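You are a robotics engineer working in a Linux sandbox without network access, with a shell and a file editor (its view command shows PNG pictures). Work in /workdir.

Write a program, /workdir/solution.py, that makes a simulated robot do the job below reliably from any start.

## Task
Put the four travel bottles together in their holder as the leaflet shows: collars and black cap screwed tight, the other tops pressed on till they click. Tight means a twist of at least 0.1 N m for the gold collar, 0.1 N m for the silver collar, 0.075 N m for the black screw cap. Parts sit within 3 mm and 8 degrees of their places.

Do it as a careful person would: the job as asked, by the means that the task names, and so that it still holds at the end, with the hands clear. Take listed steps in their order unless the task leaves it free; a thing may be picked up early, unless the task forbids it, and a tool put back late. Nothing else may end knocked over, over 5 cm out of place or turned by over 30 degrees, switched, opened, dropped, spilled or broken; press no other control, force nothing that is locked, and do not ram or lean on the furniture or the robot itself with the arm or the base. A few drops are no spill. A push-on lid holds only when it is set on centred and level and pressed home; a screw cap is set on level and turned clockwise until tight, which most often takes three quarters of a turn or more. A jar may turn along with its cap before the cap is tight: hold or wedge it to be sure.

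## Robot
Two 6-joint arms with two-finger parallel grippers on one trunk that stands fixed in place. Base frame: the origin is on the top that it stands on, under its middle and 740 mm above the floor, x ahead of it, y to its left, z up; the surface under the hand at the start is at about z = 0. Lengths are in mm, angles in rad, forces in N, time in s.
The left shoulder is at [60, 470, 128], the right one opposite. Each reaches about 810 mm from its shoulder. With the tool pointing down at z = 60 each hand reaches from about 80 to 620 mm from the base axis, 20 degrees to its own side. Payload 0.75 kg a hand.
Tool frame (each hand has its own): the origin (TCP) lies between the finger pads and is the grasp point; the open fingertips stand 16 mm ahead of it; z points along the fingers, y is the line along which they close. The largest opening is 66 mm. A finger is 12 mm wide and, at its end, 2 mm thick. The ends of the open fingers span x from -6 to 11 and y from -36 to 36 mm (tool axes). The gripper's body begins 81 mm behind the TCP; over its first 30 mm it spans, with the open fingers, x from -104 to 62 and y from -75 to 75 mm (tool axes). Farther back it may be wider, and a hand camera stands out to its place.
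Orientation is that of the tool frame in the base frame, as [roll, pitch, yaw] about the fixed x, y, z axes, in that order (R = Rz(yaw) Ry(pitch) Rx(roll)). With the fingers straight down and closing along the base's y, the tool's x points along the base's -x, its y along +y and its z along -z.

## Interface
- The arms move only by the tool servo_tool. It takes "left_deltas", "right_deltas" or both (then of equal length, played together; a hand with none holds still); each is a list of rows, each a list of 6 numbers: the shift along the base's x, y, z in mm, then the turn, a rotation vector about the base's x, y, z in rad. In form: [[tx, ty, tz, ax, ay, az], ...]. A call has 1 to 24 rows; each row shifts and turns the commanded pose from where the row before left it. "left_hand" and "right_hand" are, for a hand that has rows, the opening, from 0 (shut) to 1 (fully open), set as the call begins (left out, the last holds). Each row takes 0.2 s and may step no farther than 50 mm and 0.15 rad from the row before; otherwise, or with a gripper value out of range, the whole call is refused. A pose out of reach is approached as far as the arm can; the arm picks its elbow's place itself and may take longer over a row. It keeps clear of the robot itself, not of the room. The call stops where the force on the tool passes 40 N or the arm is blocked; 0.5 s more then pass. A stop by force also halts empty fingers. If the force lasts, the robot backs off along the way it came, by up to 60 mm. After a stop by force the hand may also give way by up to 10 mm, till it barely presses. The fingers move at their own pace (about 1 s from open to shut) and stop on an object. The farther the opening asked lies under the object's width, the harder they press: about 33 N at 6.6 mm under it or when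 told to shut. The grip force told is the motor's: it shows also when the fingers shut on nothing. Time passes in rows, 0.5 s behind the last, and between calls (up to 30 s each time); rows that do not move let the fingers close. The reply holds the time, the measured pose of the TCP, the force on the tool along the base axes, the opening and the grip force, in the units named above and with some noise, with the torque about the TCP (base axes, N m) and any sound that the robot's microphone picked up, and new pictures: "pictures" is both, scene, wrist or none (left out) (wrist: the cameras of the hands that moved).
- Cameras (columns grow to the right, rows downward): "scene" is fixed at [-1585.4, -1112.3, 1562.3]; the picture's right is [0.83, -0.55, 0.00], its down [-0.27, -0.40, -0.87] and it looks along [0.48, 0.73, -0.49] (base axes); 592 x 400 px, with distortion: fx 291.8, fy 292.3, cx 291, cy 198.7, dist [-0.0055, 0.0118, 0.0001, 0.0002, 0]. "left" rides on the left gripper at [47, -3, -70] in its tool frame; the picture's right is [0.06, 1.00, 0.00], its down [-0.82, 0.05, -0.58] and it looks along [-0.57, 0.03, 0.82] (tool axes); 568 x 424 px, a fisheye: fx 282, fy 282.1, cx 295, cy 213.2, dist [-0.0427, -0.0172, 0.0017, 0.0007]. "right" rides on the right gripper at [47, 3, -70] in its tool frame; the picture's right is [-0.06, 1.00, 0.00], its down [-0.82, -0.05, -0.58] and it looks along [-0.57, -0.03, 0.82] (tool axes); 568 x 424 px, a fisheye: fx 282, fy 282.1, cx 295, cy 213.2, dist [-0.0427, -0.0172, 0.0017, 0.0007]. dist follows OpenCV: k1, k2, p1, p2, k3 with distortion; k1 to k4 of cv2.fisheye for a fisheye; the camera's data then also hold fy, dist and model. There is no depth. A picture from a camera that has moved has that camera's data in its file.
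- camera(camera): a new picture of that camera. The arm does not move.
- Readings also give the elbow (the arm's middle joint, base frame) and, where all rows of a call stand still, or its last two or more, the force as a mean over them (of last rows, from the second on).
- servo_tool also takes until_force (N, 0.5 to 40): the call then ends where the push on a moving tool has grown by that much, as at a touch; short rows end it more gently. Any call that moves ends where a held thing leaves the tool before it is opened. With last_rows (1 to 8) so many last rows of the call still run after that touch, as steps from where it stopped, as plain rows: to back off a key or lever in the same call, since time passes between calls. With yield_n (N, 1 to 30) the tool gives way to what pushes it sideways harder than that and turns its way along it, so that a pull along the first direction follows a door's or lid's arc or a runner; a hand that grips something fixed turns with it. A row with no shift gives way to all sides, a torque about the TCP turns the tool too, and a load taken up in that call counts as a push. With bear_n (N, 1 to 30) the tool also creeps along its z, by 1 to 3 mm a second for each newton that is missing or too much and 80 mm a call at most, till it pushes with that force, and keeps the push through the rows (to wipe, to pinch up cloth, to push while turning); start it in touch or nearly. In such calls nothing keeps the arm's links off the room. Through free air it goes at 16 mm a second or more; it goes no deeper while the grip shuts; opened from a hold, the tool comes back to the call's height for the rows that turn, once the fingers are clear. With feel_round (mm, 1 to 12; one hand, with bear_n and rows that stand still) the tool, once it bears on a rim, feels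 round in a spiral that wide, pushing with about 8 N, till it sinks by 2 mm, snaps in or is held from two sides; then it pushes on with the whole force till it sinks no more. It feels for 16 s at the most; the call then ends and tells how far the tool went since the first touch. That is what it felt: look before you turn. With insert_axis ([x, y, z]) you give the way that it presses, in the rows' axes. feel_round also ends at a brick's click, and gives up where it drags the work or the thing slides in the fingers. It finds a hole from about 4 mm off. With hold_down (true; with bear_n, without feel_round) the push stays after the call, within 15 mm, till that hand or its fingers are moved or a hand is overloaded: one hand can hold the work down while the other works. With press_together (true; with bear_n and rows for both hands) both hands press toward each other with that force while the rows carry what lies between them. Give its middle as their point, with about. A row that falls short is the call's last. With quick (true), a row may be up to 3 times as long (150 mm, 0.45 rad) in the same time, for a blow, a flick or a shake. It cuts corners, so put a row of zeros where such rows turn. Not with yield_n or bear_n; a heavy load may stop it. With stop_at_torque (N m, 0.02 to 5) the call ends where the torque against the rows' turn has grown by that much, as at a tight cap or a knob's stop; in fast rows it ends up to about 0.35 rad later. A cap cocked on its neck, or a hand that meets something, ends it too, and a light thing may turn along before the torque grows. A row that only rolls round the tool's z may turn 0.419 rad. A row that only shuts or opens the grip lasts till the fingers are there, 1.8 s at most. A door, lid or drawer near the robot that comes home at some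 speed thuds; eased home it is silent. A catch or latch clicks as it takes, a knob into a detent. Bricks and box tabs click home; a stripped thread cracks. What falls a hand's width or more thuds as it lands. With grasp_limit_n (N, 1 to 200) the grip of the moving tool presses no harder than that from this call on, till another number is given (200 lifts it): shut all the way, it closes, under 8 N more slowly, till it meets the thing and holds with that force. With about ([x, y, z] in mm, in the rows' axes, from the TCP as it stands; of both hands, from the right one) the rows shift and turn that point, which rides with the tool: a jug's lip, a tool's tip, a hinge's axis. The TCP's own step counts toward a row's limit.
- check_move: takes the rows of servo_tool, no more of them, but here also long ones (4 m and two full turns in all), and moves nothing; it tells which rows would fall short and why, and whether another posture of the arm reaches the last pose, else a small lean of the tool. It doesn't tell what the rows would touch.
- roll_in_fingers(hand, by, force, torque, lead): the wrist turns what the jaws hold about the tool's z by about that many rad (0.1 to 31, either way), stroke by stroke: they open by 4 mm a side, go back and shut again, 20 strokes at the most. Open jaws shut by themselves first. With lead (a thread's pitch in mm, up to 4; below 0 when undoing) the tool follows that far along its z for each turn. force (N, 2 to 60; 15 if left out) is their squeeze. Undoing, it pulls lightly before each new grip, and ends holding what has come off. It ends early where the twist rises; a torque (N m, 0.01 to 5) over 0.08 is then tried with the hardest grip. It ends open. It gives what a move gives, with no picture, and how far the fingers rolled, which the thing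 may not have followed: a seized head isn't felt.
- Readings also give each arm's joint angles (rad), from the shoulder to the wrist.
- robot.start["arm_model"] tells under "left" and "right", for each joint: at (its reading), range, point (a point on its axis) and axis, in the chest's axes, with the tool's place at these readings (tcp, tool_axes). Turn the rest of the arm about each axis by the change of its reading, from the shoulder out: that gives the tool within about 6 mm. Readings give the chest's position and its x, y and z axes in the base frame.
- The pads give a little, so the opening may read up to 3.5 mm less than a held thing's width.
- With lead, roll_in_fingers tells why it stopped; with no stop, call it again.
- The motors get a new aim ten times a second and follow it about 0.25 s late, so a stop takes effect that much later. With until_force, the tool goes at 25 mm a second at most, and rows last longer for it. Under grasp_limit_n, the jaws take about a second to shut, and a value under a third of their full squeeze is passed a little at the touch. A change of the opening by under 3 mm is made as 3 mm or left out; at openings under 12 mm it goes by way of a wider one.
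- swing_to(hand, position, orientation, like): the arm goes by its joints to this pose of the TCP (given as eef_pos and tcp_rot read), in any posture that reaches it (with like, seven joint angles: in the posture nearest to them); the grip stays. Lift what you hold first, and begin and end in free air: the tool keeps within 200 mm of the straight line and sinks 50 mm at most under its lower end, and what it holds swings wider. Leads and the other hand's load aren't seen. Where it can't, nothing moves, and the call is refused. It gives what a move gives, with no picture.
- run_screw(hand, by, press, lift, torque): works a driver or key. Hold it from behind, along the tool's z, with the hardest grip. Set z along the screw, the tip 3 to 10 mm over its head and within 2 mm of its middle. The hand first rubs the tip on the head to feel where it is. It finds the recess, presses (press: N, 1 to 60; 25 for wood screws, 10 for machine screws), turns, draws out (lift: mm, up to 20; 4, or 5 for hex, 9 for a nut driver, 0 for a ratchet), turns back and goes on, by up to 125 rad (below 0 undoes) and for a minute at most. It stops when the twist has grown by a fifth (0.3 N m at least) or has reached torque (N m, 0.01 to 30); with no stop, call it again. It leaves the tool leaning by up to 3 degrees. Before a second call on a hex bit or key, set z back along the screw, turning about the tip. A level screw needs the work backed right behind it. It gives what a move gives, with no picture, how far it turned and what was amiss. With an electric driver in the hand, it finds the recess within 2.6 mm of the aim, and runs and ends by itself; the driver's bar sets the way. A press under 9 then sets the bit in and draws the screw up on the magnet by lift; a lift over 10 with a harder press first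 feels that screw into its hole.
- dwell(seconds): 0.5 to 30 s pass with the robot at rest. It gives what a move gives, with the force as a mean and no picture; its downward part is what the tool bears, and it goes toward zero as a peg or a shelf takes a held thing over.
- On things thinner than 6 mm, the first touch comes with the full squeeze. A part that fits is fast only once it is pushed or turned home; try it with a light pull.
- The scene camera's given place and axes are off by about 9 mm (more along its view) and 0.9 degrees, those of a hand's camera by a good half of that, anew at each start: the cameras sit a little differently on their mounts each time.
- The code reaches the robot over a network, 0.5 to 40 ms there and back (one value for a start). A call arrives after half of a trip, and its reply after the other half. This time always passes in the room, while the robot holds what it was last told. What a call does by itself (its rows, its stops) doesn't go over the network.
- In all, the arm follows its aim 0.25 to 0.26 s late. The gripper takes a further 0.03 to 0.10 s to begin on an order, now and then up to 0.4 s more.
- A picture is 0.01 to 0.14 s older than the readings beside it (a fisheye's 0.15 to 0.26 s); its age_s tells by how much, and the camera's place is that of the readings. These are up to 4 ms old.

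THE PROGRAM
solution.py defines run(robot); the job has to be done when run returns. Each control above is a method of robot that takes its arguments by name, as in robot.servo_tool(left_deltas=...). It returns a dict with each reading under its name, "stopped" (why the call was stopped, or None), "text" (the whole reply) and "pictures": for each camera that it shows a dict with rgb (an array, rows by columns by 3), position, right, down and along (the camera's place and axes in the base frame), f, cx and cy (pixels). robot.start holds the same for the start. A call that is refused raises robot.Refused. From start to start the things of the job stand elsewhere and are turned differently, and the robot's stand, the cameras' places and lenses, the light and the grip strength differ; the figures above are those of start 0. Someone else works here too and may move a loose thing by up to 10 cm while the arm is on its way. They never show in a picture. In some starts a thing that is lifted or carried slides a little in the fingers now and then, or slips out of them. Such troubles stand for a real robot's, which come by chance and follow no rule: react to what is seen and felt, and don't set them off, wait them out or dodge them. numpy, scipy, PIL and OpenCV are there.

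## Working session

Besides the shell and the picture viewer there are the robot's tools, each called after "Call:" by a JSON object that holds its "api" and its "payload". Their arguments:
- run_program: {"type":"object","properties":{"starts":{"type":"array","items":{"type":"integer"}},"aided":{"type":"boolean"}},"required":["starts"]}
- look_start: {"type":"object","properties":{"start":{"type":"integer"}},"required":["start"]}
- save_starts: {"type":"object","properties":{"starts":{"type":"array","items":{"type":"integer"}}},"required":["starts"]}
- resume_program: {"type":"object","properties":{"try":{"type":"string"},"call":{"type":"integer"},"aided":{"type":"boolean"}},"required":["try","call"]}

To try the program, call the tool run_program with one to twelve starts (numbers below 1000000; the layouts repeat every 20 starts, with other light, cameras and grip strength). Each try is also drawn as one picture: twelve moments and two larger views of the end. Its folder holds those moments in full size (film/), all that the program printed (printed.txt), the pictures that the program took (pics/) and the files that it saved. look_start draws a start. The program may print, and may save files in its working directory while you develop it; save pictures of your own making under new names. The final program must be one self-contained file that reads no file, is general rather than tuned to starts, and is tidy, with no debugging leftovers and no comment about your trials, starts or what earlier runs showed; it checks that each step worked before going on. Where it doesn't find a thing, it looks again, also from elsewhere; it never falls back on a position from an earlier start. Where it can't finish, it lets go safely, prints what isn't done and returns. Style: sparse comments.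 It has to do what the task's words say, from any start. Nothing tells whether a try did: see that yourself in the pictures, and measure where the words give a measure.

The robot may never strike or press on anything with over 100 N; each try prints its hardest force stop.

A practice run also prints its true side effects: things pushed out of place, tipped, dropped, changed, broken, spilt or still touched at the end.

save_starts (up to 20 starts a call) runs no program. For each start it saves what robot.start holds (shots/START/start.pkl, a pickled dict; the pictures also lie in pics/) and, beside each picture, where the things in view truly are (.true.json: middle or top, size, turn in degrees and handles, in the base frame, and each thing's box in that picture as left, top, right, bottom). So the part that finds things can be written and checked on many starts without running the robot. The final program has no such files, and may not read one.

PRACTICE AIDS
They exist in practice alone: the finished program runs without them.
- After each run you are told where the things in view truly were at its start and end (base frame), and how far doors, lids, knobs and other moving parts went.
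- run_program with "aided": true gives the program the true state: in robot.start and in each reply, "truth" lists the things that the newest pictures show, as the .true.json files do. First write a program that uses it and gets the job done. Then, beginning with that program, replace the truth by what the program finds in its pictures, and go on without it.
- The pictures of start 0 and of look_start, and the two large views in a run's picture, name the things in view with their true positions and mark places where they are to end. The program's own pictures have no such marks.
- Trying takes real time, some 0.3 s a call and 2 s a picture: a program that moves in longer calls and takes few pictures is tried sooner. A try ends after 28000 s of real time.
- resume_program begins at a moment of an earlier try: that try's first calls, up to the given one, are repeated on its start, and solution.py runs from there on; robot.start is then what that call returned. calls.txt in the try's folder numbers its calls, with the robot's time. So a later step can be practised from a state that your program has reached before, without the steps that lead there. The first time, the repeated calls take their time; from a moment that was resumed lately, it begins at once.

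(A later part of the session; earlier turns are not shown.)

```bash
cd /workdir && show(){ awk -v a=$2 -v b=$3 '{ if (match($0,/^\[[0-9]+/)) n=substr($0,2,RLENGTH-1)+0; if (n>=a && n<=b) print }' runs/034_start$1/out.txt | grep -v unseen | cut -c1-190; echo; }; show 192 470 577; show 187 498 530; show 191 495 512; show 193 505 529; show 196 498 522
```

```text
[477 807s]   set down [363 6 z17 tilt90] (366 3 z-2 yaw0 tilt90)
[477 807s] blue cap take left -60 [363 6 z17 tilt90] (366 3 z-2 yaw0 tilt90)
[486 833s]     in hand off [ 0.4 -0.   0.6] 0deg [237 12 z131 tilt0] (241 11 z130 yaw24 tilt179)
[487 834s]     in hand off [ 0.4 -0.   0.5] 0deg [238 12 z118 tilt0] (242 11 z117 yaw25 tilt179)
[489 837s]    peck 38 (0, 0) z 38.1 F[-1 -3 13] M[-0.36  0.3   0.08] op 32.0 33N (241 12 z112 yaw24 tilt179) (240 11 z8 yaw90 tilt0)
[490 838s]     in hand off [ 0.4 -0.   0.5] 0deg [236 11 z117 tilt0] (240 10 z117 yaw25 tilt179)
[492 841s]    peck 38 (0, 0) z 38.0 F[-3  0 12] M[-0.27  0.27  0.1 ] op 32.0 32N (240 11 z112 yaw24 tilt179) (240 11 z8 yaw90 tilt0)
[493 842s]     in hand off [ 0.4 -0.   0.5] 0deg [238 12 z117 tilt0] (242 12 z117 yaw25 tilt180)
[495 845s]    peck 38 (1, 0) z 37.5 F[-4  3 12] M[-0.4   0.23  0.08] op 32.0 32N (242 12 z112 yaw25 tilt179) (240 10 z8 yaw90 tilt0)
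[496 846s]     in hand off [ 0.4 -0.   0.5] 0deg [236 12 z117 tilt0] (240 11 z116 yaw25 tilt179)
[499 850s]    peck 38 (-1, 0) z 38.2 F[ 3 -7 13] M[-0.3  0.4 -0.1] op 32.0 33N (240 11 z112 yaw25 tilt179) (240 10 z8 yaw90 tilt0)
[500 852s]     in hand off [ 0.4 -0.   0.5] 0deg [236 13 z117 tilt0] (240 12 z116 yaw26 tilt179)
[502 854s]    peck 38 (0, 1) z 38.0 F[-4  2 12] M[-0.33  0.3   0.21] op 32.0 33N (240 12 z112 yaw25 tilt179) (240 10 z8 yaw90 tilt0)
[503 856s]     in hand off [ 0.4 -0.   0.5] 0deg [237 11 z116 tilt0] (241 10 z116 yaw26 tilt179)
[505 858s]    peck 38 (0, -1) z 38.3 F[ 0 -3 14] M[-0.28  0.39 -0.09] op 32.0 33N (240 11 z112 yaw26 tilt179) (240 11 z8 yaw90 tilt0)
[506 860s]     in hand off [ 0.4 -0.   0.5] 0deg [239 11 z118 tilt0] (242 11 z117 yaw26 tilt179)
[508 863s]    peck 38 (2, 0) z 37.9 F[-1 -2 14] M[-0.29  0.4  -0.07] op 32.0 33N (242 12 z112 yaw26 tilt179) (240 11 z8 yaw90 tilt0)
[509 864s]     in hand off [ 0.4 -0.   0.5] 0deg [235 12 z118 tilt0] (239 12 z117 yaw26 tilt178)
[512 868s]    peck 38 (-2, 0) z 38.0 F[-2 -3 14] M[-0.28  0.38  0.01] op 32.0 33N (239 11 z112 yaw26 tilt178) (240 11 z8 yaw90 tilt0)
[513 869s]     in hand off [ 0.4 -0.   0.5] 0deg [236 13 z115 tilt0] (240 12 z115 yaw26 tilt178)
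[515 872s]    peck 38 (0, 2) z 37.9 F[ 2 -4 14] M[-0.27  0.38 -0.11] op 32.0 33N (239 13 z112 yaw26 tilt179) (240 10 z8 yaw90 tilt0)
[516 873s]     in hand off [ 0.4 -0.   0.5] 0deg [236 10 z118 tilt1] (240 10 z117 yaw26 tilt179)
[519 877s]    peck 38 (0, -2) z 37.5 F[ 6 -9 14] M[-0.17  0.41 -0.06] op 32.0 33N (240 10 z112 yaw25 tilt179) (240 10 z8 yaw90 tilt0)
[520 878s]     in hand off [ 0.4 -0.   0.5] 0deg [238 12 z118 tilt0] (243 12 z118 yaw26 tilt178)
[523 882s]    peck 38 (3, 0) z 37.6 F[-3  1 12] M[-0.37  0.34  0.04] op 32.0 33N (243 12 z112 yaw26 tilt179) (240 10 z8 yaw90 tilt0)
[524 884s]     in hand off [ 0.4 -0.   0.5] 0deg [235 10 z114 tilt0] (239 9 z113 yaw26 tilt178)
[527 888s]    peck 38 (-3, 0) z 37.3 F[-2  0 12] M[-0.3   0.27  0.01] op 31.9 33N (238 10 z112 yaw25 tilt179) (240 10 z8 yaw90 tilt0)
[528 889s] TROUBLE Trouble('will not go in') F[ 1 -1 -5] M[-0.1  -0.19  0.05] op 31.9 33N
[536 906s]   set down [121 65 z17 tilt90] (123 64 z-3 yaw-45 tilt90)
[536 906s]   end? [0.7  0.71]
[537 907s]   end: [-0.7  -0.71]
[537 907s] blue cap take left -90 [120 64 z17 tilt90] (123 64 z-3 yaw-45 tilt90)
[545 934s]     in hand off [-0.6 -0.   2.9] 0deg [360 4 z39 tilt90] (364 3 z23 yaw-52 tilt90)
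[551 942s]   set down [367 -2 z17 tilt90] (371 -3 z-7 yaw-45 tilt90)
[551 942s] blue cap take left -60 [367 -2 z17 tilt90] (371 -3 z-7 yaw-45 tilt90)
[566 970s]   press False F[ 0 -8  5] M[0.2 0.1 0.1] op 31.9 33N
[569 974s]   left  [-0.  -0.1  2.2] (239 10 z77 yaw-104 tilt0) (240 10 z8 yaw90 tilt0)
[569 974s] blue cap click [237 12 z77 tilt0] (239 10 z77 yaw-104 tilt0)
   TEXT 574 heard: snap
[574 985s]   press True F[ 0  2 11] M[0.08 0.01 0.11] op 6.8 0N
[576 988s]   left FAST [-0. -0.  0.] (240 10 z75 yaw-104 tilt0) (240 10 z8 yaw90 tilt0)
[576 988s] ALL DONE
cpu 59.807457541000005

[498 834s]   end: [ 0.93 -0.36]
[498 834s] red bulb take left 110 [243 102 z9 tilt90] (239 102 z-1 yaw158 tilt88)
[510 857s] TROUBLE Lost('not where it was') F[ 0  0 -6] M[-0.1   0.04 -0.06] op 66.0 0N
[512 862s]   found red bulb 0.87 [165 5 z9 tilt90] (161 6 z-3 yaw176 tilt88)
[512 862s]   end? [-0.06 -1.  ]
[513 867s]   end: [-0.06 -1.  ]
[513 867s] red bulb take right -60 [165 5 z9 tilt90] (161 6 z-3 yaw176 tilt88)
[525 896s]   press False F[1 1 3] M[-0.22  0.03  0.07] op 16.4 27N
[528 900s]   left  [-0.2 -0.1  1.3] (290 -5 z83 yaw74 tilt0) (290 -5 z8 yaw0 tilt0)
[528 900s] red bulb click [293 -6 z82 tilt0] (290 -5 z83 yaw74 tilt0)
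   TEXT 535 heard: snap

[495 864s]     in hand off [ 1.8 -0.6 10.1] 25deg [288 45 z98 tilt2] (294 42 z103 yaw-38 tilt26)
[500 870s]   press False F[ 7 11  3] M[ 0.02  0.04 -0.05] op 16.6 33N
[504 880s] TROUBLE Lost('not where it was') F[ 8 17  2] M[-0.15  0.12 -0.12] op 65.6 0N
[506 884s]   found red bulb 0.84 [475 16 z9 tilt90] (477 14 z-3 yaw-179 tilt88)
[506 884s]   end? [-0.01  1.  ]
[507 889s]   end: [-0.02  1.  ]
[507 889s] red bulb take left 60 [476 16 z9 tilt90] (477 14 z-3 yaw-179 tilt88)

[510 870s]   press False F[ 3 -6 32] M[ 0.4   0.06 -0.02] op 5.7 0N
[512 873s]   left  [-0.1  0.2  1.3] (290 45 z82 yaw-158 tilt0) (291 45 z8 yaw0 tilt0)
[512 873s] red bulb take left 0 [281 45 z82 tilt0] (290 45 z82 yaw-158 tilt0)
   TEXT 525 heard: snap
[525 890s]   press True F[ 1  0 22] M[-0.1   0.   -0.04] op 16.5 26N
[528 894s]   left FAST [-0.2  0.1 -0.5] (290 45 z81 yaw-160 tilt0) (290 45 z8 yaw0 tilt0)
[528 894s] red bulb tug True (290 45 z81 yaw-160 tilt0) (290 45 z8 yaw0 tilt0)
[528 894s]   end? [ 0.38 -0.92]

[498 820s]   left  [-0.1 -0.1  1.6] (290 -105 z82 yaw174 tilt0) (290 -105 z8 yaw180 tilt0)
[498 820s] red bulb click [293 -111 z83 tilt0] (290 -105 z82 yaw174 tilt0)
[507 838s]   press False F[-2 -2 28] M[-0.06 -0.11  0.02] op 5.7 0N
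[509 840s]   left  [-0.1 -0.1  1.8] (290 -105 z82 yaw176 tilt0) (290 -105 z8 yaw-180 tilt0)
[509 840s] red bulb take right 0 [293 -111 z83 tilt0] (290 -105 z82 yaw176 tilt0)
   TEXT 518 heard: snap
[518 853s]   press True F[ 1  5 24] M[-0.03 -0.08  0.07] op 16.6 25N
[521 857s]   left FAST [-0.  -0.1  0. ] (290 -106 z81 yaw177 tilt0) (290 -105 z8 yaw-180 tilt0)
[521 857s] red bulb tug True (290 -106 z81 yaw177 tilt0) (290 -105 z8 yaw-180 tilt0)
[521 857s]   end? [-1.    0.03]
[522 861s]   end: [ 1.   -0.03]
[522 861s] blue cap take right 90 [199 -275 z17 tilt90] (200 -271 z0 yaw180 tilt90)
```

```bash
cd /workdir && for d in runs/03[34]_*; do echo "$d pecks: $(awk '/ take /{p=$3" "$4} / peck /{c[p]++} END{for(k in c) printf "%s=%d ",k,c[k]}' $d/out.txt)"; done; grep -h "stroke True" runs/034_*/out.txt | cut -c1-140
```

```text
runs/033_start160 pecks: 
runs/033_start161 pecks: 
runs/033_start162 pecks: silver collar=1 
runs/033_start163 pecks: gold collar=2 
runs/033_start164 pecks: gold collar=1 
runs/033_start165 pecks: gold collar=3 
runs/033_start166 pecks: spray head=13 silver collar=1 
runs/033_start168 pecks: 
runs/033_start169 pecks: blue cap=1 silver collar=3 
runs/033_start174 pecks: roller ball=2 
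runs/033_start175 pecks: 
runs/033_start177 pecks: silver collar=1 
runs/034_start180 pecks: 
runs/034_start183 pecks: silver collar=3 
runs/034_start186 pecks: roller ball=2 
runs/034_start187 pecks: 
runs/034_start190 pecks: 
runs/034_start191 pecks: silver collar=1 
runs/034_start192 pecks: blue cap=12 
runs/034_start193 pecks: 
runs/034_start196 pecks: gold collar=1 
runs/034_start198 pecks: silver collar=3 
runs/034_start199 pecks: 
runs/034_start206 pecks: silver collar=3 
[250 459s]   stroke True 52 10.3rad med 0.14 max 0.19 [0.14 0.11 0.17 0.54 0.51] F[ 6 14  4] M[-0.27  0.1  -0.12] op 25.6 33N
[338 576s]   stroke True 53 10.0rad med 0.14 max 0.25 [0.13 0.25 0.23 0.3  0.3 ] F[ 1 -1  0] M[ 0.17 -0.02 -0.01] op 22.3 33N
[451 754s]   stroke True 56 10.4rad med 0.14 max 0.25 [0.25 0.22 0.18 0.5  0.43] F[ 1 -1  0] M[ 0.15  0.01 -0.15] op 20.5 33N
[278 498s]   stroke True 52 10.0rad med 0.15 max 0.29 [0.15 0.13 0.29 0.37 0.46] F[-3  5 -2] M[ 0.04 -0.03 -0.15] op 26.0 33N
[373 622s]   stroke True 53 10.2rad med 0.15 max 0.22 [0.15 0.22 0.2  0.38 0.41] F[ 2 -3  0] M[-0.12 -0.14 -0.12] op 22.3 33N
[487 781s]   stroke True 56 10.1rad med 0.14 max 0.25 [0.25 0.24 0.25 0.39 0.34] F[  5 -10   3] M[ 0.23 -0.07 -0.14] op 20.7 33N
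[255 469s]   stroke True 54 10.5rad med 0.14 max 0.22 [0.1  0.12 0.07 0.49 0.5 ] F[1 2 1] M[-0.23  0.01 -0.09] op 25.4 30N
[348 595s]   stroke True 51 10.1rad med 0.15 max 0.19 [0.14 0.11 0.14 0.32 0.43] F[ 1 -2  0] M[-0.25  0.02 -0.11] op 22.4 30N
[450 739s]   stroke True 60 10.5rad med 0.18 max 0.32 [0.28 0.28 0.32 0.42 0.46] F[0 0 0] M[ 0.15 -0.07 -0.13] op 20.3 30N
[258 477s]   stroke True 52 10.1rad med 0.12 max 0.33 [0.14 0.14 0.33 0.27 0.3 ] F[-5  7 -3] M[-0.14  0.02 -0.09] op 26.0 27N
[347 594s]   stroke True 52 10.0rad med 0.12 max 0.25 [0.11 0.25 0.23 0.24 0.27] F[-6 12 -1] M[-0.08 -0.18 -0.1 ] op 22.9 27N
[466 776s]   stroke True 54 10.0rad med 0.15 max 0.28 [0.22 0.25 0.28 0.33 0.29] F[-3 -4  0] M[ 0.2  -0.12 -0.07] op 20.3 27N
[304 589s]   stroke True 52 10.3rad med 0.13 max 0.18 [0.14 0.17 0.12 0.4  0.44] F[ 1 -3  1] M[ 0.24  0.14 -0.2 ] op 25.6 30N
[393 704s]   stroke True 53 10.3rad med 0.14 max 0.28 [0.15 0.28 0.05 0.36 0.34] F[ 1 -2  1] M[ 0.12  0.03 -0.14] op 22.4 30N
[486 828s]   stroke True 54 10.2rad med 0.14 max 0.29 [0.26 0.23 0.19 0.44 0.41] F[ 4 -9  3] M[ 0.35  0.09 -0.13] op 20.6 30N
[259 495s]   stroke True 54 10.2rad med 0.12 max 0.27 [0.09 0.19 0.27 0.35 0.42] F[ 4 -6  1] M[ 0.09  0.21 -0.07] op 25.6 33N
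[357 633s]   stroke True 54 10.4rad med 0.12 max 0.26 [0.26 0.22 0.06 0.41 0.4 ] F[0 0 1] M[ 0.18  0.02 -0.13] op 22.7 32N
[447 760s]   stroke True 55 10.2rad med 0.12 max 0.29 [0.21 0.15 0.29 0.25 0.33] F[4 9 2] M[-0.14  0.16 -0.11] op 20.2 32N
[232 434s]   stroke True 50 9.9rad med 0.14 max 0.18 [0.12 0.14 0.12 0.5  0.51] F[ 0  2 -1] M[-0.07 -0.08 -0.1 ] op 25.5 33N
[317 546s]   stroke True 50 9.9rad med 0.14 max 0.19 [0.14 0.09 0.14 0.31 0.37] F[0 1 1] M[ 0.04  0.12 -0.19] op 23.0 33N
[415 687s]   stroke True 55 9.9rad med 0.13 max 0.27 [0.22 0.25 0.27 0.28 0.35] F[-2 -4  0] M[ 0.16 -0.03 -0.16] op 20.4 33N
[252 472s]   stroke True 49 9.7rad med 0.13 max 0.17 [0.11 0.14 0.07 0.4  0.39] F[ 6 -8  3] M[ 0.15  0.17 -0.1 ] op 25.6 26N
[346 599s]   stroke True 51 10.1rad med 0.12 max 0.17 [0.13 0.15 0.13 0.29 0.32] F[ 2 -4  1] M[ 0.19 -0.02 -0.13] op 22.6 26N
[450 760s]   stroke True 54 10.2rad med 0.15 max 0.31 [0.31 0.3  0.25 0.45 0.47] F[-1  1  1] M[-0.1  -0.07 -0.17] op 20.5 26N
[247 449s]   stroke True 53 10.3rad med 0.14 max 0.20 [0.18 0.13 0.17 0.39 0.34] F[ -5 -10  -4] M[ 0.22 -0.14 -0.17] op 26.3 26N
[339 576s]   stroke True 55 10.4rad med 0.15 max 0.36 [0.17 0.19 0.36 0.26 0.29] F[-1  0 -1] M[ 0.15 -0.3  -0.1 ] op 22.9 26N
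[436 706s]   stroke True 56 10.1rad med 0.15 max 0.27 [0.23 0.27 0.26 0.31 0.32] F[-1 -2 -2] M[ 0.24 -0.07 -0.16] op 20.4 26N
[286 560s]   stroke True 53 10.3rad med 0.14 max 0.25 [0.13 0.25 0.17 0.42 0.51] F[ 3 13  4] M[-0.26  0.05 -0.08] op 25.5 24N
[382 688s]   stroke True 50 9.9rad med 0.12 max 0.16 [0.13 0.12 0.12 0.3  0.39] F[2 9 2] M[-0.2   0.04 -0.15] op 22.4 24N
[474 820s]   stroke True 57 9.9rad med 0.13 max 0.28 [0.22 0.28 0.27 0.28 0.29] F[2 7 2] M[-0.2  -0.01 -0.14] op 20.8 24N
[260 486s]   stroke True 52 10.1rad med 0.11 max 0.26 [0.12 0.08 0.26 0.3  0.33] F[0 0 1] M[ 0.04 -0.17 -0.21] op 25.6 33N
[346 604s]   stroke True 52 10.1rad med 0.12 max 0.26 [0.17 0.1  0.26 0.28 0.4 ] F[-3 -6 -2] M[-0.11 -0.03 -0.09] op 22.3 33N
[440 742s]   stroke True 54 10.1rad med 0.14 max 0.32 [0.25 0.24 0.32 0.29 0.31] F[-3 -4 -4] M[ 0.29 -0.21 -0.05] op 20.9 33N
[278 557s]   stroke True 52 10.3rad med 0.13 max 0.18 [0.11 0.08 0.16 0.31 0.3 ] F[2 5 1] M[-0.19  0.02 -0.1 ] op 26.3 31N
[383 698s]   stroke True 55 10.4rad med 0.15 max 0.35 [0.22 0.18 0.35 0.31 0.4 ] F[ 3 -9  1] M[ 0.1   0.16 -0.13] op 22.4 31N
[477 840s]   stroke True 55 10.3rad med 0.18 max 0.33 [0.26 0.32 0.33 0.29 0.31] F[2 6 2] M[-0.12  0.12 -0.1 ] op 20.5 31N
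```

```bash
cd /workdir && show(){ awk -v a=$2 -v b=$3 '{ if (match($0,/^\[[0-9]+/)) n=substr($0,2,RLENGTH-1)+0; if (n>=a && n<=b) print }' runs/034_start$1/out.txt | cut -c1-220; echo; }; show 191 470 506; show 192 440 480; show 187 490 511; show 193 495 526;  ls runs/034_start191 runs/034_start192; ls runs/*/calls.pkl 2>/dev/null | wc -l; grep -h "in hand off" runs/03[34]_*/out.txt | grep -v "tilt17[89]\|tilt180" | awk '{print}' | grep -v " -1[23]\.[0-9 ]\]" | cut -c1-150
```

```text
[470 800s]     unseen ['spray pump'] ['(290 110 z20 yaw117 tilt0)']
[470 800s]   left  [-0.1 -0.3  6.3] (290 110 z103 yaw-62 tilt1) (290 110 z8 yaw89 tilt0)
[470 800s] spray head click [288 111 z105 tilt0] (290 110 z103 yaw-62 tilt1)
[473 812s]     unseen ['spray pump'] ['(290 110 z20 yaw117 tilt0)']
[474 813s]     unseen ['spray pump'] ['(290 110 z20 yaw117 tilt0)']
   TEXT 479 heard: snap
[479 820s]   press True F[ 4 -6 23] M[0.08 0.06 0.02] op 6.4 0N
[481 822s]     unseen ['spray pump'] ['(290 110 z20 yaw117 tilt0)']
[481 822s]   left FAST [ 0.  -0.   0.2] (290 110 z99 yaw-62 tilt0) (290 110 z8 yaw89 tilt0)
[481 822s]   end? [ 0.8 -0.6]
[483 829s]   end: [ 0.79 -0.61]
[483 829s] red bulb take right -52 [340 47 z9 tilt90] (342 45 z-1 yaw143 tilt88)
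[486 842s]     unseen ['pipette'] ['(290 45 z18 yaw-62 tilt0)']
[487 843s]     unseen ['pipette'] ['(290 45 z18 yaw-62 tilt0)']
[494 860s]     unseen ['dropper bottle', 'pipette'] ['(290 45 z8 yaw-91 tilt0)', '(290 45 z18 yaw-62 tilt0)']
[494 860s]     in hand off [ 1.6 -0.8 10.9] 26deg [280 49 z106 tilt27] (289 45 z110 yaw-38 tilt1)
[495 864s]     unseen ['silver collar', 'pipette'] ['(290 45 z67 yaw-158 tilt0)', '(290 45 z18 yaw-62 tilt0)']
[495 864s]     in hand off [ 1.8 -0.6 10.1] 25deg [288 45 z98 tilt2] (294 42 z103 yaw-38 tilt26)
[500 870s]   press False F[ 7 11  3] M[ 0.02  0.04 -0.05] op 16.6 33N
[503 875s]     unseen ['pipette', 'red bulb'] ['(290 45 z18 yaw-62 tilt0)', '(477 14 z-3 yaw-179 tilt88)']
[504 880s]     unseen ['pipette', 'red bulb'] ['(290 45 z18 yaw-62 tilt0)', '(477 14 z-3 yaw-179 tilt88)']
[504 880s] TROUBLE Lost('not where it was') F[ 8 17  2] M[-0.15  0.12 -0.12] op 65.6 0N
[506 884s]   found red bulb 0.84 [475 16 z9 tilt90] (477 14 z-3 yaw-179 tilt88)
[506 884s]   end? [-0.01  1.  ]

[440 730s]     unseen ['dropper bottle', 'silver collar', 'pipette'] ['(240 -55 z8 yaw89 tilt0)', '(240 -55 z67 yaw-32 tilt0)', '(240 -55 z18 yaw-26 tilt0)']
[441 731s]     unseen ['dropper bottle', 'silver collar', 'pipette'] ['(240 -55 z8 yaw89 tilt0)', '(240 -55 z67 yaw-32 tilt0)', '(240 -55 z18 yaw-26 tilt0)']
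   MOVED 443 red bulb [156.0, -59.0, 9.0] [153.0, -56.0, 9.0] 63.0 145.0 88
[446 743s]     unseen ['dropper bottle', 'pipette', 'red bulb'] ['(240 -55 z8 yaw89 tilt0)', '(240 -55 z18 yaw-26 tilt0)', '(241 -55 z111 yaw2 tilt1)']
[447 745s]     unseen ['silver collar', 'pipette'] ['(240 -55 z67 yaw-32 tilt0)', '(240 -55 z18 yaw-26 tilt0)']
[451 750s]   press False F[0 0 5] M[-0.2   0.04  0.01] op 16.2 33N
[454 754s]     unseen ['pipette'] ['(240 -55 z18 yaw-26 tilt0)']
[454 754s]   left  [0.  0.2 2. ] (240 -55 z82 yaw1 tilt0) (240 -55 z8 yaw89 tilt0)
[454 754s] red bulb click [238 -54 z83 tilt0] (240 -55 z82 yaw1 tilt0)
[455 759s]     unseen ['pipette'] ['(240 -55 z18 yaw-26 tilt0)']
[456 760s]     unseen ['pipette'] ['(240 -55 z18 yaw-26 tilt0)']
   TEXT 459 heard: snap
[459 764s]   press True F[ 0 -3 13] M[ 0.08 -0.07 -0.04] op 6.5 0N
[461 767s]     unseen ['pipette'] ['(240 -55 z18 yaw-26 tilt0)']
[461 767s]   left FAST [-0.1  0.  -0. ] (240 -55 z81 yaw1 tilt0) (240 -55 z8 yaw89 tilt0)
[461 767s]   end? [0.99 0.14]
[463 775s]   end: [-0.99 -0.13]
[463 775s] blue cap take right -90 [225 -488 z17 tilt90] (226 -489 z0 yaw-172 tilt90)
[477 807s]   set down [363 6 z17 tilt90] (366 3 z-2 yaw0 tilt90)
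[477 807s] blue cap take left -60 [363 6 z17 tilt90] (366 3 z-2 yaw0 tilt90)
[479 817s]     unseen ['spray bottle', 'gold collar', 'spray head', 'spray pump'] ['(240 10 z8 yaw90 tilt0)', '(240 10 z73 yaw-52 tilt0)', '(240 10 z99 yaw128 tilt1)', '(240 10 z20 yaw-14 tilt0)']
[480 818s]     unseen ['spray bottle', 'gold collar', 'spray head', 'spray pump'] ['(240 10 z8 yaw90 tilt0)', '(240 10 z73 yaw-52 tilt0)', '(240 10 z99 yaw128 tilt1)', '(240 10 z20 yaw-14 tilt0)']

[495 828s]   press True F[-1  2 21] M[ 0.   -0.03  0.01] op 5.7 0N
[497 830s]     unseen ['spray pump'] ['(290 60 z20 yaw-114 tilt0)']
[497 830s]   left FAST [0.2 0.1 0.2] (290 60 z99 yaw-123 tilt1) (290 60 z8 yaw90 tilt0)
[497 830s]   end? [ 0.93 -0.36]
[498 834s]   end: [ 0.93 -0.36]
[498 834s] red bulb take left 110 [243 102 z9 tilt90] (239 102 z-1 yaw158 tilt88)
[499 837s]     unseen ['dropper bottle', 'silver collar', 'pipette'] ['(290 -5 z8 yaw0 tilt0)', '(290 -5 z67 yaw5 tilt0)', '(290 -5 z18 yaw-76 tilt0)']
[500 838s]     unseen ['dropper bottle', 'silver collar', 'pipette'] ['(290 -5 z8 yaw0 tilt0)', '(290 -5 z67 yaw5 tilt0)', '(290 -5 z18 yaw-76 tilt0)']
[510 857s]     unseen ['red bulb'] ['(161 6 z-3 yaw176 tilt88)']
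[510 857s] TROUBLE Lost('not where it was') F[ 0  0 -6] M[-0.1   0.04 -0.06] op 66.0 0N

[497 849s]     unseen ['pipette'] ['(290 45 z18 yaw-73 tilt0)']
[499 852s]   press False F[ 1 -1  3] M[ 0.2  -0.06 -0.01] op 16.8 26N
[502 856s]     unseen ['dropper bottle', 'pipette'] ['(290 45 z8 yaw0 tilt0)', '(290 45 z18 yaw-73 tilt0)']
[502 856s]   left  [ 0.1 -0.   1.5] (290 45 z82 yaw-155 tilt0) (290 45 z8 yaw0 tilt0)
[502 856s] red bulb click [281 45 z82 tilt0] (290 45 z82 yaw-155 tilt0)
[503 861s]     unseen ['pipette'] ['(290 45 z18 yaw-73 tilt0)']
[504 862s]     unseen ['pipette'] ['(290 45 z18 yaw-73 tilt0)']
[510 870s]   press False F[ 3 -6 32] M[ 0.4   0.06 -0.02] op 5.7 0N
[512 873s]     unseen ['pipette'] ['(290 45 z18 yaw-73 tilt0)']
[512 873s]   left  [-0.1  0.2  1.3] (290 45 z82 yaw-158 tilt0) (291 45 z8 yaw0 tilt0)
[512 873s] red bulb take left 0 [281 45 z82 tilt0] (290 45 z82 yaw-158 tilt0)
[513 875s]     unseen ['pipette'] ['(290 45 z18 yaw-73 tilt0)']
[514 876s]     unseen ['pipette'] ['(290 45 z18 yaw-73 tilt0)']
   TEXT 525 heard: snap
[525 890s]   press True F[ 1  0 22] M[-0.1   0.   -0.04] op 16.5 26N

runs/034_start191:
calls.txt
ctl.txt
film.png
looks.pkl
out.txt
printed.txt
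solution.py

runs/034_start192:
calls.txt
ctl.txt
film.png
looks.pkl
out.txt
printed.txt
solution.py
38
[358 618s]     in hand off [-1.2 -0.1  2.3] 0deg [166 35 z31 tilt90] (166 31 z17 yaw179 tilt90)
[514 874s]     in hand off [-1.6 -0.1  2.4] 0deg [290 15 z92 tilt2] (291 10 z92 yaw-49 tilt1)
[44 124s]     in hand off [-0.4  0.  -3.4] 1deg [290 92 z46 tilt1] (289 96 z45 yaw90 tilt1)
[45 125s]     in hand off [-0.3  0.  -3.5] 1deg [291 92 z31 tilt1] (290 95 z32 yaw89 tilt1)
[523 908s]     in hand off [-0.3  0.1  2.7] 1deg [164 4 z36 tilt90] (164 7 z14 yaw2 tilt90)
[155 333s]     in hand off [-0.4 -0.1  2.6] 1deg [235 -73 z65 tilt1] (239 -71 z66 yaw-60 tilt0)
[467 789s]     in hand off [ 0.4 -0.1  2.6] 0deg [237 107 z129 tilt1] (241 110 z129 yaw27 tilt0)
[468 790s]     in hand off [ 0.4 -0.1  2.7] 0deg [237 107 z107 tilt0] (241 110 z106 yaw27 tilt1)
[189 402s]     in hand off [ 0.2 -0.   0.8] 4deg [285 162 z87 tilt7] (290 162 z84 yaw-122 tilt10)
[193 408s]     in hand off [-0.7 -0.   2.5] 1deg [286 159 z82 tilt5] (291 160 z84 yaw-122 tilt1)
[275 517s]     in hand off [-2.  -0.1 -1.6] 0deg [285 96 z108 tilt0] (290 95 z108 yaw12 tilt0)
[276 518s]     in hand off [-1.8 -0.1 -1.8] 0deg [285 96 z95 tilt1] (290 96 z95 yaw12 tilt1)
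[279 522s]     in hand off [-1.8 -0.1 -1.7] 0deg [285 96 z83 tilt0] (290 95 z82 yaw12 tilt0)
[177 374s]     in hand off [-0.7  0.  -0.4] 7deg [290 164 z89 tilt10] (290 162 z85 yaw63 tilt11)
[365 640s]     in hand off [-0.5 -0.2  1.9] 5deg [290 40 z102 tilt5] (293 37 z103 yaw-30 tilt1)
[368 644s]     in hand off [-0.9 -0.2  3. ] 3deg [289 40 z86 tilt1] (293 35 z86 yaw-30 tilt5)
[91 210s]     in hand off [-2.5  0.1  4.2] 3deg [295 65 z98 tilt3] (289 58 z101 yaw-76 tilt1)
[92 212s]     in hand off [-3.1  0.1  5.3] 3deg [295 64 z81 tilt1] (289 57 z84 yaw-76 tilt2)
[96 217s]     in hand off [-3.2  0.1  5.3] 3deg [294 64 z35 tilt0] (289 56 z37 yaw-76 tilt2)
[122 272s]     in hand off [-2.4 -0.   2.9] 0deg [295 -59 z101 tilt1] (291 -63 z101 yaw-47 tilt1)
[123 273s]     in hand off [-2.4 -0.   3. ] 0deg [295 -60 z88 tilt1] (291 -64 z89 yaw-48 tilt1)
[350 598s]     in hand off [2.9 0.  4.3] 1deg [295 -58 z115 tilt0] (291 -62 z114 yaw129 tilt1)
[351 600s]     in hand off [2.9 0.  4.3] 1deg [294 -59 z101 tilt0] (290 -63 z100 yaw129 tilt1)
[353 602s]     in hand off [2.9 0.  4.3] 1deg [295 -59 z87 tilt0] (290 -63 z87 yaw129 tilt1)
[461 762s]     in hand off [-0.6  0.1  3.3] 1deg [292 1 z110 tilt1] (289 -3 z110 yaw49 tilt2)
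[462 764s]     in hand off [-0.6  0.1  3.2] 1deg [292 0 z96 tilt0] (289 -4 z96 yaw49 tilt2)
[141 302s]     in hand off [1.9 0.1 3. ] 1deg [241 -119 z197 tilt0] (239 -115 z197 yaw-121 tilt0)
[142 306s]     in hand off [1.9 0.1 3.2] 1deg [242 -118 z88 tilt1] (240 -113 z89 yaw-121 tilt0)
[123 273s]     in hand off [-1.4 -0.1  2.9] 0deg [289 -63 z101 tilt0] (289 -63 z101 yaw-39 tilt1)
[124 274s]     in hand off [-1.3 -0.1  2.9] 0deg [288 -62 z87 tilt1] (288 -63 z88 yaw-40 tilt1)
[484 806s]     in hand off [-1.2 -0.   4. ] 0deg [289 -1 z111 tilt0] (290 -2 z111 yaw8 tilt2)
[485 807s]     in hand off [-1.2 -0.   4. ] 0deg [289 -3 z97 tilt0] (290 -4 z97 yaw8 tilt2)
[124 298s]     in hand off [ 2.2 -0.  -1.6] 0deg [284 162 z100 tilt0] (289 160 z98 yaw60 tilt0)
[125 300s]     in hand off [ 2.2 -0.1 -1.5] 0deg [285 163 z86 tilt0] (290 162 z84 yaw61 tilt0)
[128 304s]     in hand off [ 2.2 -0.  -1.5] 0deg [285 163 z33 tilt0] (290 161 z31 yaw61 tilt0)
[141 336s]     in hand off [ 1.   0.  -3.2] 0deg [287 98 z96 tilt1] (291 96 z94 yaw120 tilt1)
[142 338s]     in hand off [ 1.   0.  -3.2] 0deg [285 97 z79 tilt0] (289 95 z77 yaw120 tilt0)
[564 1006s]     in hand off [ 0.7 -0.1  1. ] 9deg [284 160 z131 tilt9] (292 160 z131 yaw15 tilt0)
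[565 1008s]     in hand off [0.5 0.  2.6] 11deg [285 162 z115 tilt2] (294 161 z115 yaw14 tilt9)
[569 1014s]     in hand off [ 0.6 -0.  -1. ] 14deg [288 163 z93 tilt3] (294 161 z94 yaw14 tilt1)
[574 1020s]     in hand off [-0.8 -0.  -2.9] 21deg [288 162 z91 tilt7] (292 160 z88 yaw14 tilt11)
[91 204s]     in hand off [0.5 0.  2.5] 2deg [286 62 z83 tilt0] (289 60 z83 yaw-75 tilt1)
[362 622s]     in hand off [-2.1 -0.   3.5] 0deg [287 -63 z116 tilt0] (290 -64 z115 yaw166 tilt0)
[363 624s]     in hand off [-2.2 -0.   3.5] 0deg [288 -63 z102 tilt0] (290 -65 z100 yaw165 tilt1)
[366 627s]     in hand off [-2.1 -0.   3.5] 1deg [286 -63 z86 tilt1] (290 -64 z85 yaw165 tilt1)
[525 900s]     in hand off [-1.8  0.1  2.5] 0deg [287 61 z132 tilt0] (291 60 z132 yaw-93 tilt1)
[526 901s]     in hand off [-1.8  0.1  2.6] 0deg [285 60 z118 tilt1] (289 59 z117 yaw-93 tilt0)
[529 905s]     in hand off [-1.8  0.2  2.6] 0deg [286 61 z92 tilt1] (289 60 z92 yaw-93 tilt1)
[122 275s]     in hand off [ 0.4 -0.   2.6] 1deg [178 -265 z27 tilt90] (191 -262 z18 yaw180 tilt90)
[272 503s]     in hand off [ 0.7  0.1 -0.2] 2deg [234 93 z81 tilt0] (241 97 z81 yaw-133 tilt4)
[95 220s]     in hand off [ 0.3 -0.   2.5] 1deg [290 17 z100 tilt1] (291 10 z99 yaw-75 tilt1)
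[96 222s]     in hand off [ 0.1 -0.   2.7] 1deg [290 17 z84 tilt0] (291 10 z83 yaw-75 tilt0)
[100 227s]     in hand off [ 0.2 -0.   2.6] 1deg [289 17 z31 tilt0] (290 10 z30 yaw-74 tilt0)
[151 322s]     in hand off [-0.9 -0.1  2.7] 1deg [291 -163 z67 tilt0] (290 -170 z68 yaw-30 tilt1)
[153 326s]     in hand off [-1.  -0.1  2.7] 1deg [290 -163 z30 tilt1] (289 -171 z32 yaw-31 tilt1)
[32 99s]     in hand off [-2.1  0.1 -1.5] 0deg [288 162 z43 tilt1] (291 160 z43 yaw0 tilt0)
[33 100s]     in hand off [-2.2  0.1 -1.3] 0deg [286 163 z29 tilt0] (289 162 z29 yaw0 tilt0)
[72 171s]     in hand off [-1.8  0.1 -2.2] 0deg [285 -16 z47 tilt0] (288 -17 z48 yaw90 tilt0)
[73 172s]     in hand off [-2.   0.1 -2.1] 0deg [288 -17 z30 tilt0] (290 -18 z30 yaw90 tilt1)
[531 860s]     in hand off [1.7 0.1 0.3] 0deg [286 98 z110 tilt1] (291 97 z110 yaw-7 tilt5)
[532 861s]     in hand off [1.7 0.1 0.2] 0deg [285 98 z95 tilt1] (291 97 z95 yaw-7 tilt5)
[88 204s]     in hand off [-1.5 -0.2  2.1] 1deg [243 6 z82 tilt1] (240 9 z83 yaw-76 tilt1)
[93 211s]     in hand off [-1.4 -0.2  2.1] 1deg [243 6 z34 tilt0] (240 9 z35 yaw-76 tilt1)
[363 631s]     in hand off [3.  0.  5.1] 0deg [241 -119 z115 tilt0] (239 -115 z114 yaw-39 tilt1)
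[364 632s]     in hand off [2.9 0.  5.1] 0deg [240 -119 z101 tilt0] (239 -114 z101 yaw-39 tilt1)
[369 638s]     in hand off [ 2.9 -0.   5.2] 0deg [241 -118 z87 tilt0] (240 -114 z87 yaw-39 tilt1)
[524 880s]     in hand off [2.3 0.  3.6] 0deg [244 5 z132 tilt1] (240 10 z133 yaw-47 tilt1)
[525 881s]     in hand off [2.3 0.  3.6] 0deg [243 5 z117 tilt0] (240 10 z119 yaw-47 tilt0)
[527 884s]     in hand off [2.3 0.  3.6] 0deg [242 5 z92 tilt0] (239 9 z94 yaw-48 tilt0)
[61 150s]     in hand off [1.1 0.1 2.3] 1deg [293 -63 z48 tilt1] (289 -62 z50 yaw-90 tilt1)
[62 151s]     in hand off [1.1 0.1 2.4] 1deg [294 -63 z31 tilt1] (290 -62 z31 yaw-90 tilt1)
[87 201s]     in hand off [-3.9 -0.1  3.8] 2deg [294 62 z79 tilt1] (289 58 z82 yaw-76 tilt1)
[95 211s]     in hand off [-4.2 -0.1  4.2] 2deg [293 60 z36 tilt0] (288 55 z39 yaw-76 tilt2)
[132 320s]     in hand off [ 0.3  0.  -2.5] 0deg [240 159 z26 tilt1] (241 159 z23 yaw141 tilt1)
[148 349s]     in hand off [2.7 0.  1.6] 2deg [239 95 z98 tilt1] (240 94 z97 yaw-75 tilt1)
[149 350s]     in hand off [2.7 0.  1.6] 2deg [238 96 z75 tilt1] (239 95 z75 yaw-76 tilt1)
[168 393s]     in hand off [ 0.9 -0.   2.4] 0deg [121 -72 z24 tilt90] (123 -73 z14 yaw45 tilt90)
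[126 287s]     in hand off [ 0.1 -0.1 -2.8] 1deg [162 35 z29 tilt91] (164 34 z22 yaw-167 tilt91)
[183 400s]     in hand off [-2.1  0.  -1.5] 1deg [289 112 z123 tilt1] (291 111 z123 yaw110 tilt0)
[184 402s]     in hand off [-2.1  0.1 -1.5] 1deg [289 111 z111 tilt1] (291 110 z111 yaw111 tilt1)
[186 404s]     in hand off [-2.3  0.  -1.2] 1deg [288 111 z88 tilt1] (290 111 z88 yaw111 tilt1)
[277 533s]     in hand off [-0.2  0.1  2.5] 1deg [288 45 z83 tilt1] (291 45 z81 yaw30 tilt0)
[282 539s]     in hand off [-0.3  0.1  2.6] 1deg [289 46 z85 tilt0] (292 46 z83 yaw31 tilt1)
[369 660s]     in hand off [ 5.6 -0.   6.4] 1deg [289 -13 z118 tilt1] (291 -14 z118 yaw-53 tilt1)
[370 661s]     in hand off [ 5.6 -0.1  6.4] 1deg [289 -13 z104 tilt0] (291 -13 z103 yaw-53 tilt0)
[373 665s]     in hand off [ 5.6 -0.1  6.4] 1deg [288 -13 z85 tilt0] (290 -13 z86 yaw-54 tilt0)
[494 860s]     in hand off [ 1.6 -0.8 10.9] 26deg [280 49 z106 tilt27] (289 45 z110 yaw-38 tilt1)
[495 864s]     in hand off [ 1.8 -0.6 10.1] 25deg [288 45 z98 tilt2] (294 42 z103 yaw-38 tilt26)
[519 920s]     in hand off [-0.3  0.   2.6] 1deg [290 46 z112 tilt1] (291 44 z111 yaw-58 tilt2)
[520 921s]     in hand off [-0.4 -0.   2.7] 1deg [289 46 z97 tilt1] (291 44 z97 yaw-57 tilt2)
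[122 278s]     in hand off [1.3 0.  2.8] 0deg [237 -110 z100 tilt0] (239 -112 z100 yaw-14 tilt1)
[123 279s]     in hand off [1.2 0.1 2.9] 0deg [237 -110 z86 tilt0] (240 -113 z86 yaw-14 tilt1)
[545 934s]     in hand off [-0.6 -0.   2.9] 0deg [360 4 z39 tilt90] (364 3 z23 yaw-52 tilt90)
[132 288s]     in hand off [-2.  0.  3.] 0deg [279 -12 z103 tilt1] (288 -13 z102 yaw176 tilt1)
[133 290s]     in hand off [-2.1  0.   3.3] 0deg [283 -11 z88 tilt1] (291 -12 z88 yaw175 tilt1)
[156 331s]     in hand off [0.  0.  2.8] 2deg [282 -70 z81 tilt2] (290 -70 z82 yaw-61 tilt0)
[157 332s]     in hand off [-0.2  0.   3.2] 3deg [283 -69 z65 tilt1] (290 -70 z66 yaw-61 tilt2)
[159 335s]     in hand off [-0.1  0.   3.2] 3deg [283 -69 z33 tilt0] (291 -70 z34 yaw-61 tilt2)
[268 501s]     in hand off [-1.   0.  -1.5] 5deg [281 46 z99 tilt1] (289 45 z98 yaw66 tilt4)
[273 507s]     in hand off [-1.1  0.  -1.3] 5deg [281 46 z81 tilt0] (290 46 z80 yaw67 tilt5)
[540 926s]     in hand off [-1.6 -0.1  3.3] 1deg [283 111 z133 tilt1] (292 111 z133 yaw-151 tilt0)
[541 928s]     in hand off [-1.5 -0.1  3.3] 2deg [282 112 z115 tilt1] (291 111 z115 yaw-151 tilt1)
[543 930s]     in hand off [-1.5 -0.1  3.2] 2deg [282 111 z91 tilt0] (291 110 z91 yaw-150 tilt1)
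[172 355s]     in hand off [ 1.5 -0.1 -0.8] 7deg [294 -47 z90 tilt9] (290 -42 z88 yaw157 tilt9)
[262 480s]     in hand off [ 2.7 -0.2  2.7] 1deg [293 -111 z111 tilt1] (290 -104 z114 yaw-88 tilt0)
[263 482s]     in hand off [ 2.9 -0.2  2.4] 0deg [293 -110 z97 tilt1] (290 -104 z100 yaw-88 tilt0)
[265 485s]     in hand off [ 3.  -0.2  2.2] 0deg [292 -110 z83 tilt0] (290 -104 z85 yaw-89 tilt1)
[542 901s]     in hand off [-1.9 -0.2  2.8] 1deg [293 -46 z133 tilt0] (289 -40 z133 yaw158 tilt1)
[543 903s]     in hand off [-1.9 -0.2  2.8] 1deg [294 -45 z117 tilt1] (290 -39 z117 yaw158 tilt1)
[551 912s]     in hand off [-1.9 -0.2  2.8] 1deg [294 -46 z93 tilt0] (290 -39 z92 yaw158 tilt1)
[121 312s]     in hand off [-2.4 -0.1  1.4] 3deg [189 63 z81 tilt1] (190 59 z81 yaw-60 tilt1)
[129 322s]     in hand off [-2.7 -0.1  1.8] 3deg [188 64 z36 tilt1] (189 60 z37 yaw-60 tilt2)
[507 897s]     in hand off [-1.1  0.1  2.9] 0deg [299 5 z30 tilt90] (301 3 z18 yaw6 tilt88)
[32 101s]     in hand off [-0.9  0.1 -2.5] 0deg [237 111 z44 tilt0] (239 111 z44 yaw180 tilt0)
[33 102s]     in hand off [-0.9  0.1 -2.5] 0deg [238 111 z30 tilt0] (240 111 z30 yaw180 tilt0)
[125 277s]     in hand off [1.1 0.3 2.3] 2deg [239 45 z78 tilt0] (241 45 z78 yaw-59 tilt0)
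[32 100s]     in hand off [-1.9 -0.  -1.8] 0deg [240 4 z44 tilt0] (239 8 z45 yaw-90 tilt1)
[33 102s]     in hand off [-2.  -0.  -1.8] 0deg [240 6 z31 tilt0] (239 10 z32 yaw-90 tilt1)
[103 270s]     in hand off [-0.8 -0.  -3.5] 0deg [239 -175 z43 tilt1] (240 -171 z43 yaw3 tilt0)
[104 271s]     in hand off [-0.8 -0.1 -3.4] 0deg [238 -174 z29 tilt1] (239 -170 z29 yaw1 tilt1)
[397 736s]     in hand off [ 2.9 -0.   5.4] 2deg [239 -118 z115 tilt1] (239 -114 z115 yaw-32 tilt3)
[398 738s]     in hand off [ 2.8 -0.   5.5] 2deg [239 -118 z102 tilt1] (240 -114 z103 yaw-33 tilt2)
[402 743s]     in hand off [ 2.8 -0.   5.5] 3deg [240 -117 z88 tilt1] (241 -113 z89 yaw-34 tilt1)
[525 931s]     in hand off [ 2.8 -0.2  4.7] 2deg [242 -59 z111 tilt2] (242 -55 z111 yaw50 tilt3)
[526 932s]     in hand off [ 2.9 -0.2  4.6] 2deg [242 -59 z98 tilt1] (242 -55 z99 yaw49 tilt1)
[553 986s]     in hand off [3.2 0.  5.1] 0deg [241 4 z128 tilt1] (240 8 z128 yaw-34 tilt2)
[554 987s]     in hand off [3.2 0.  5.1] 0deg [240 4 z117 tilt0] (239 8 z117 yaw-34 tilt1)
[562 996s]     in hand off [3.2 0.  5.1] 0deg [240 5 z90 tilt1] (240 9 z89 yaw-33 tilt1)
```

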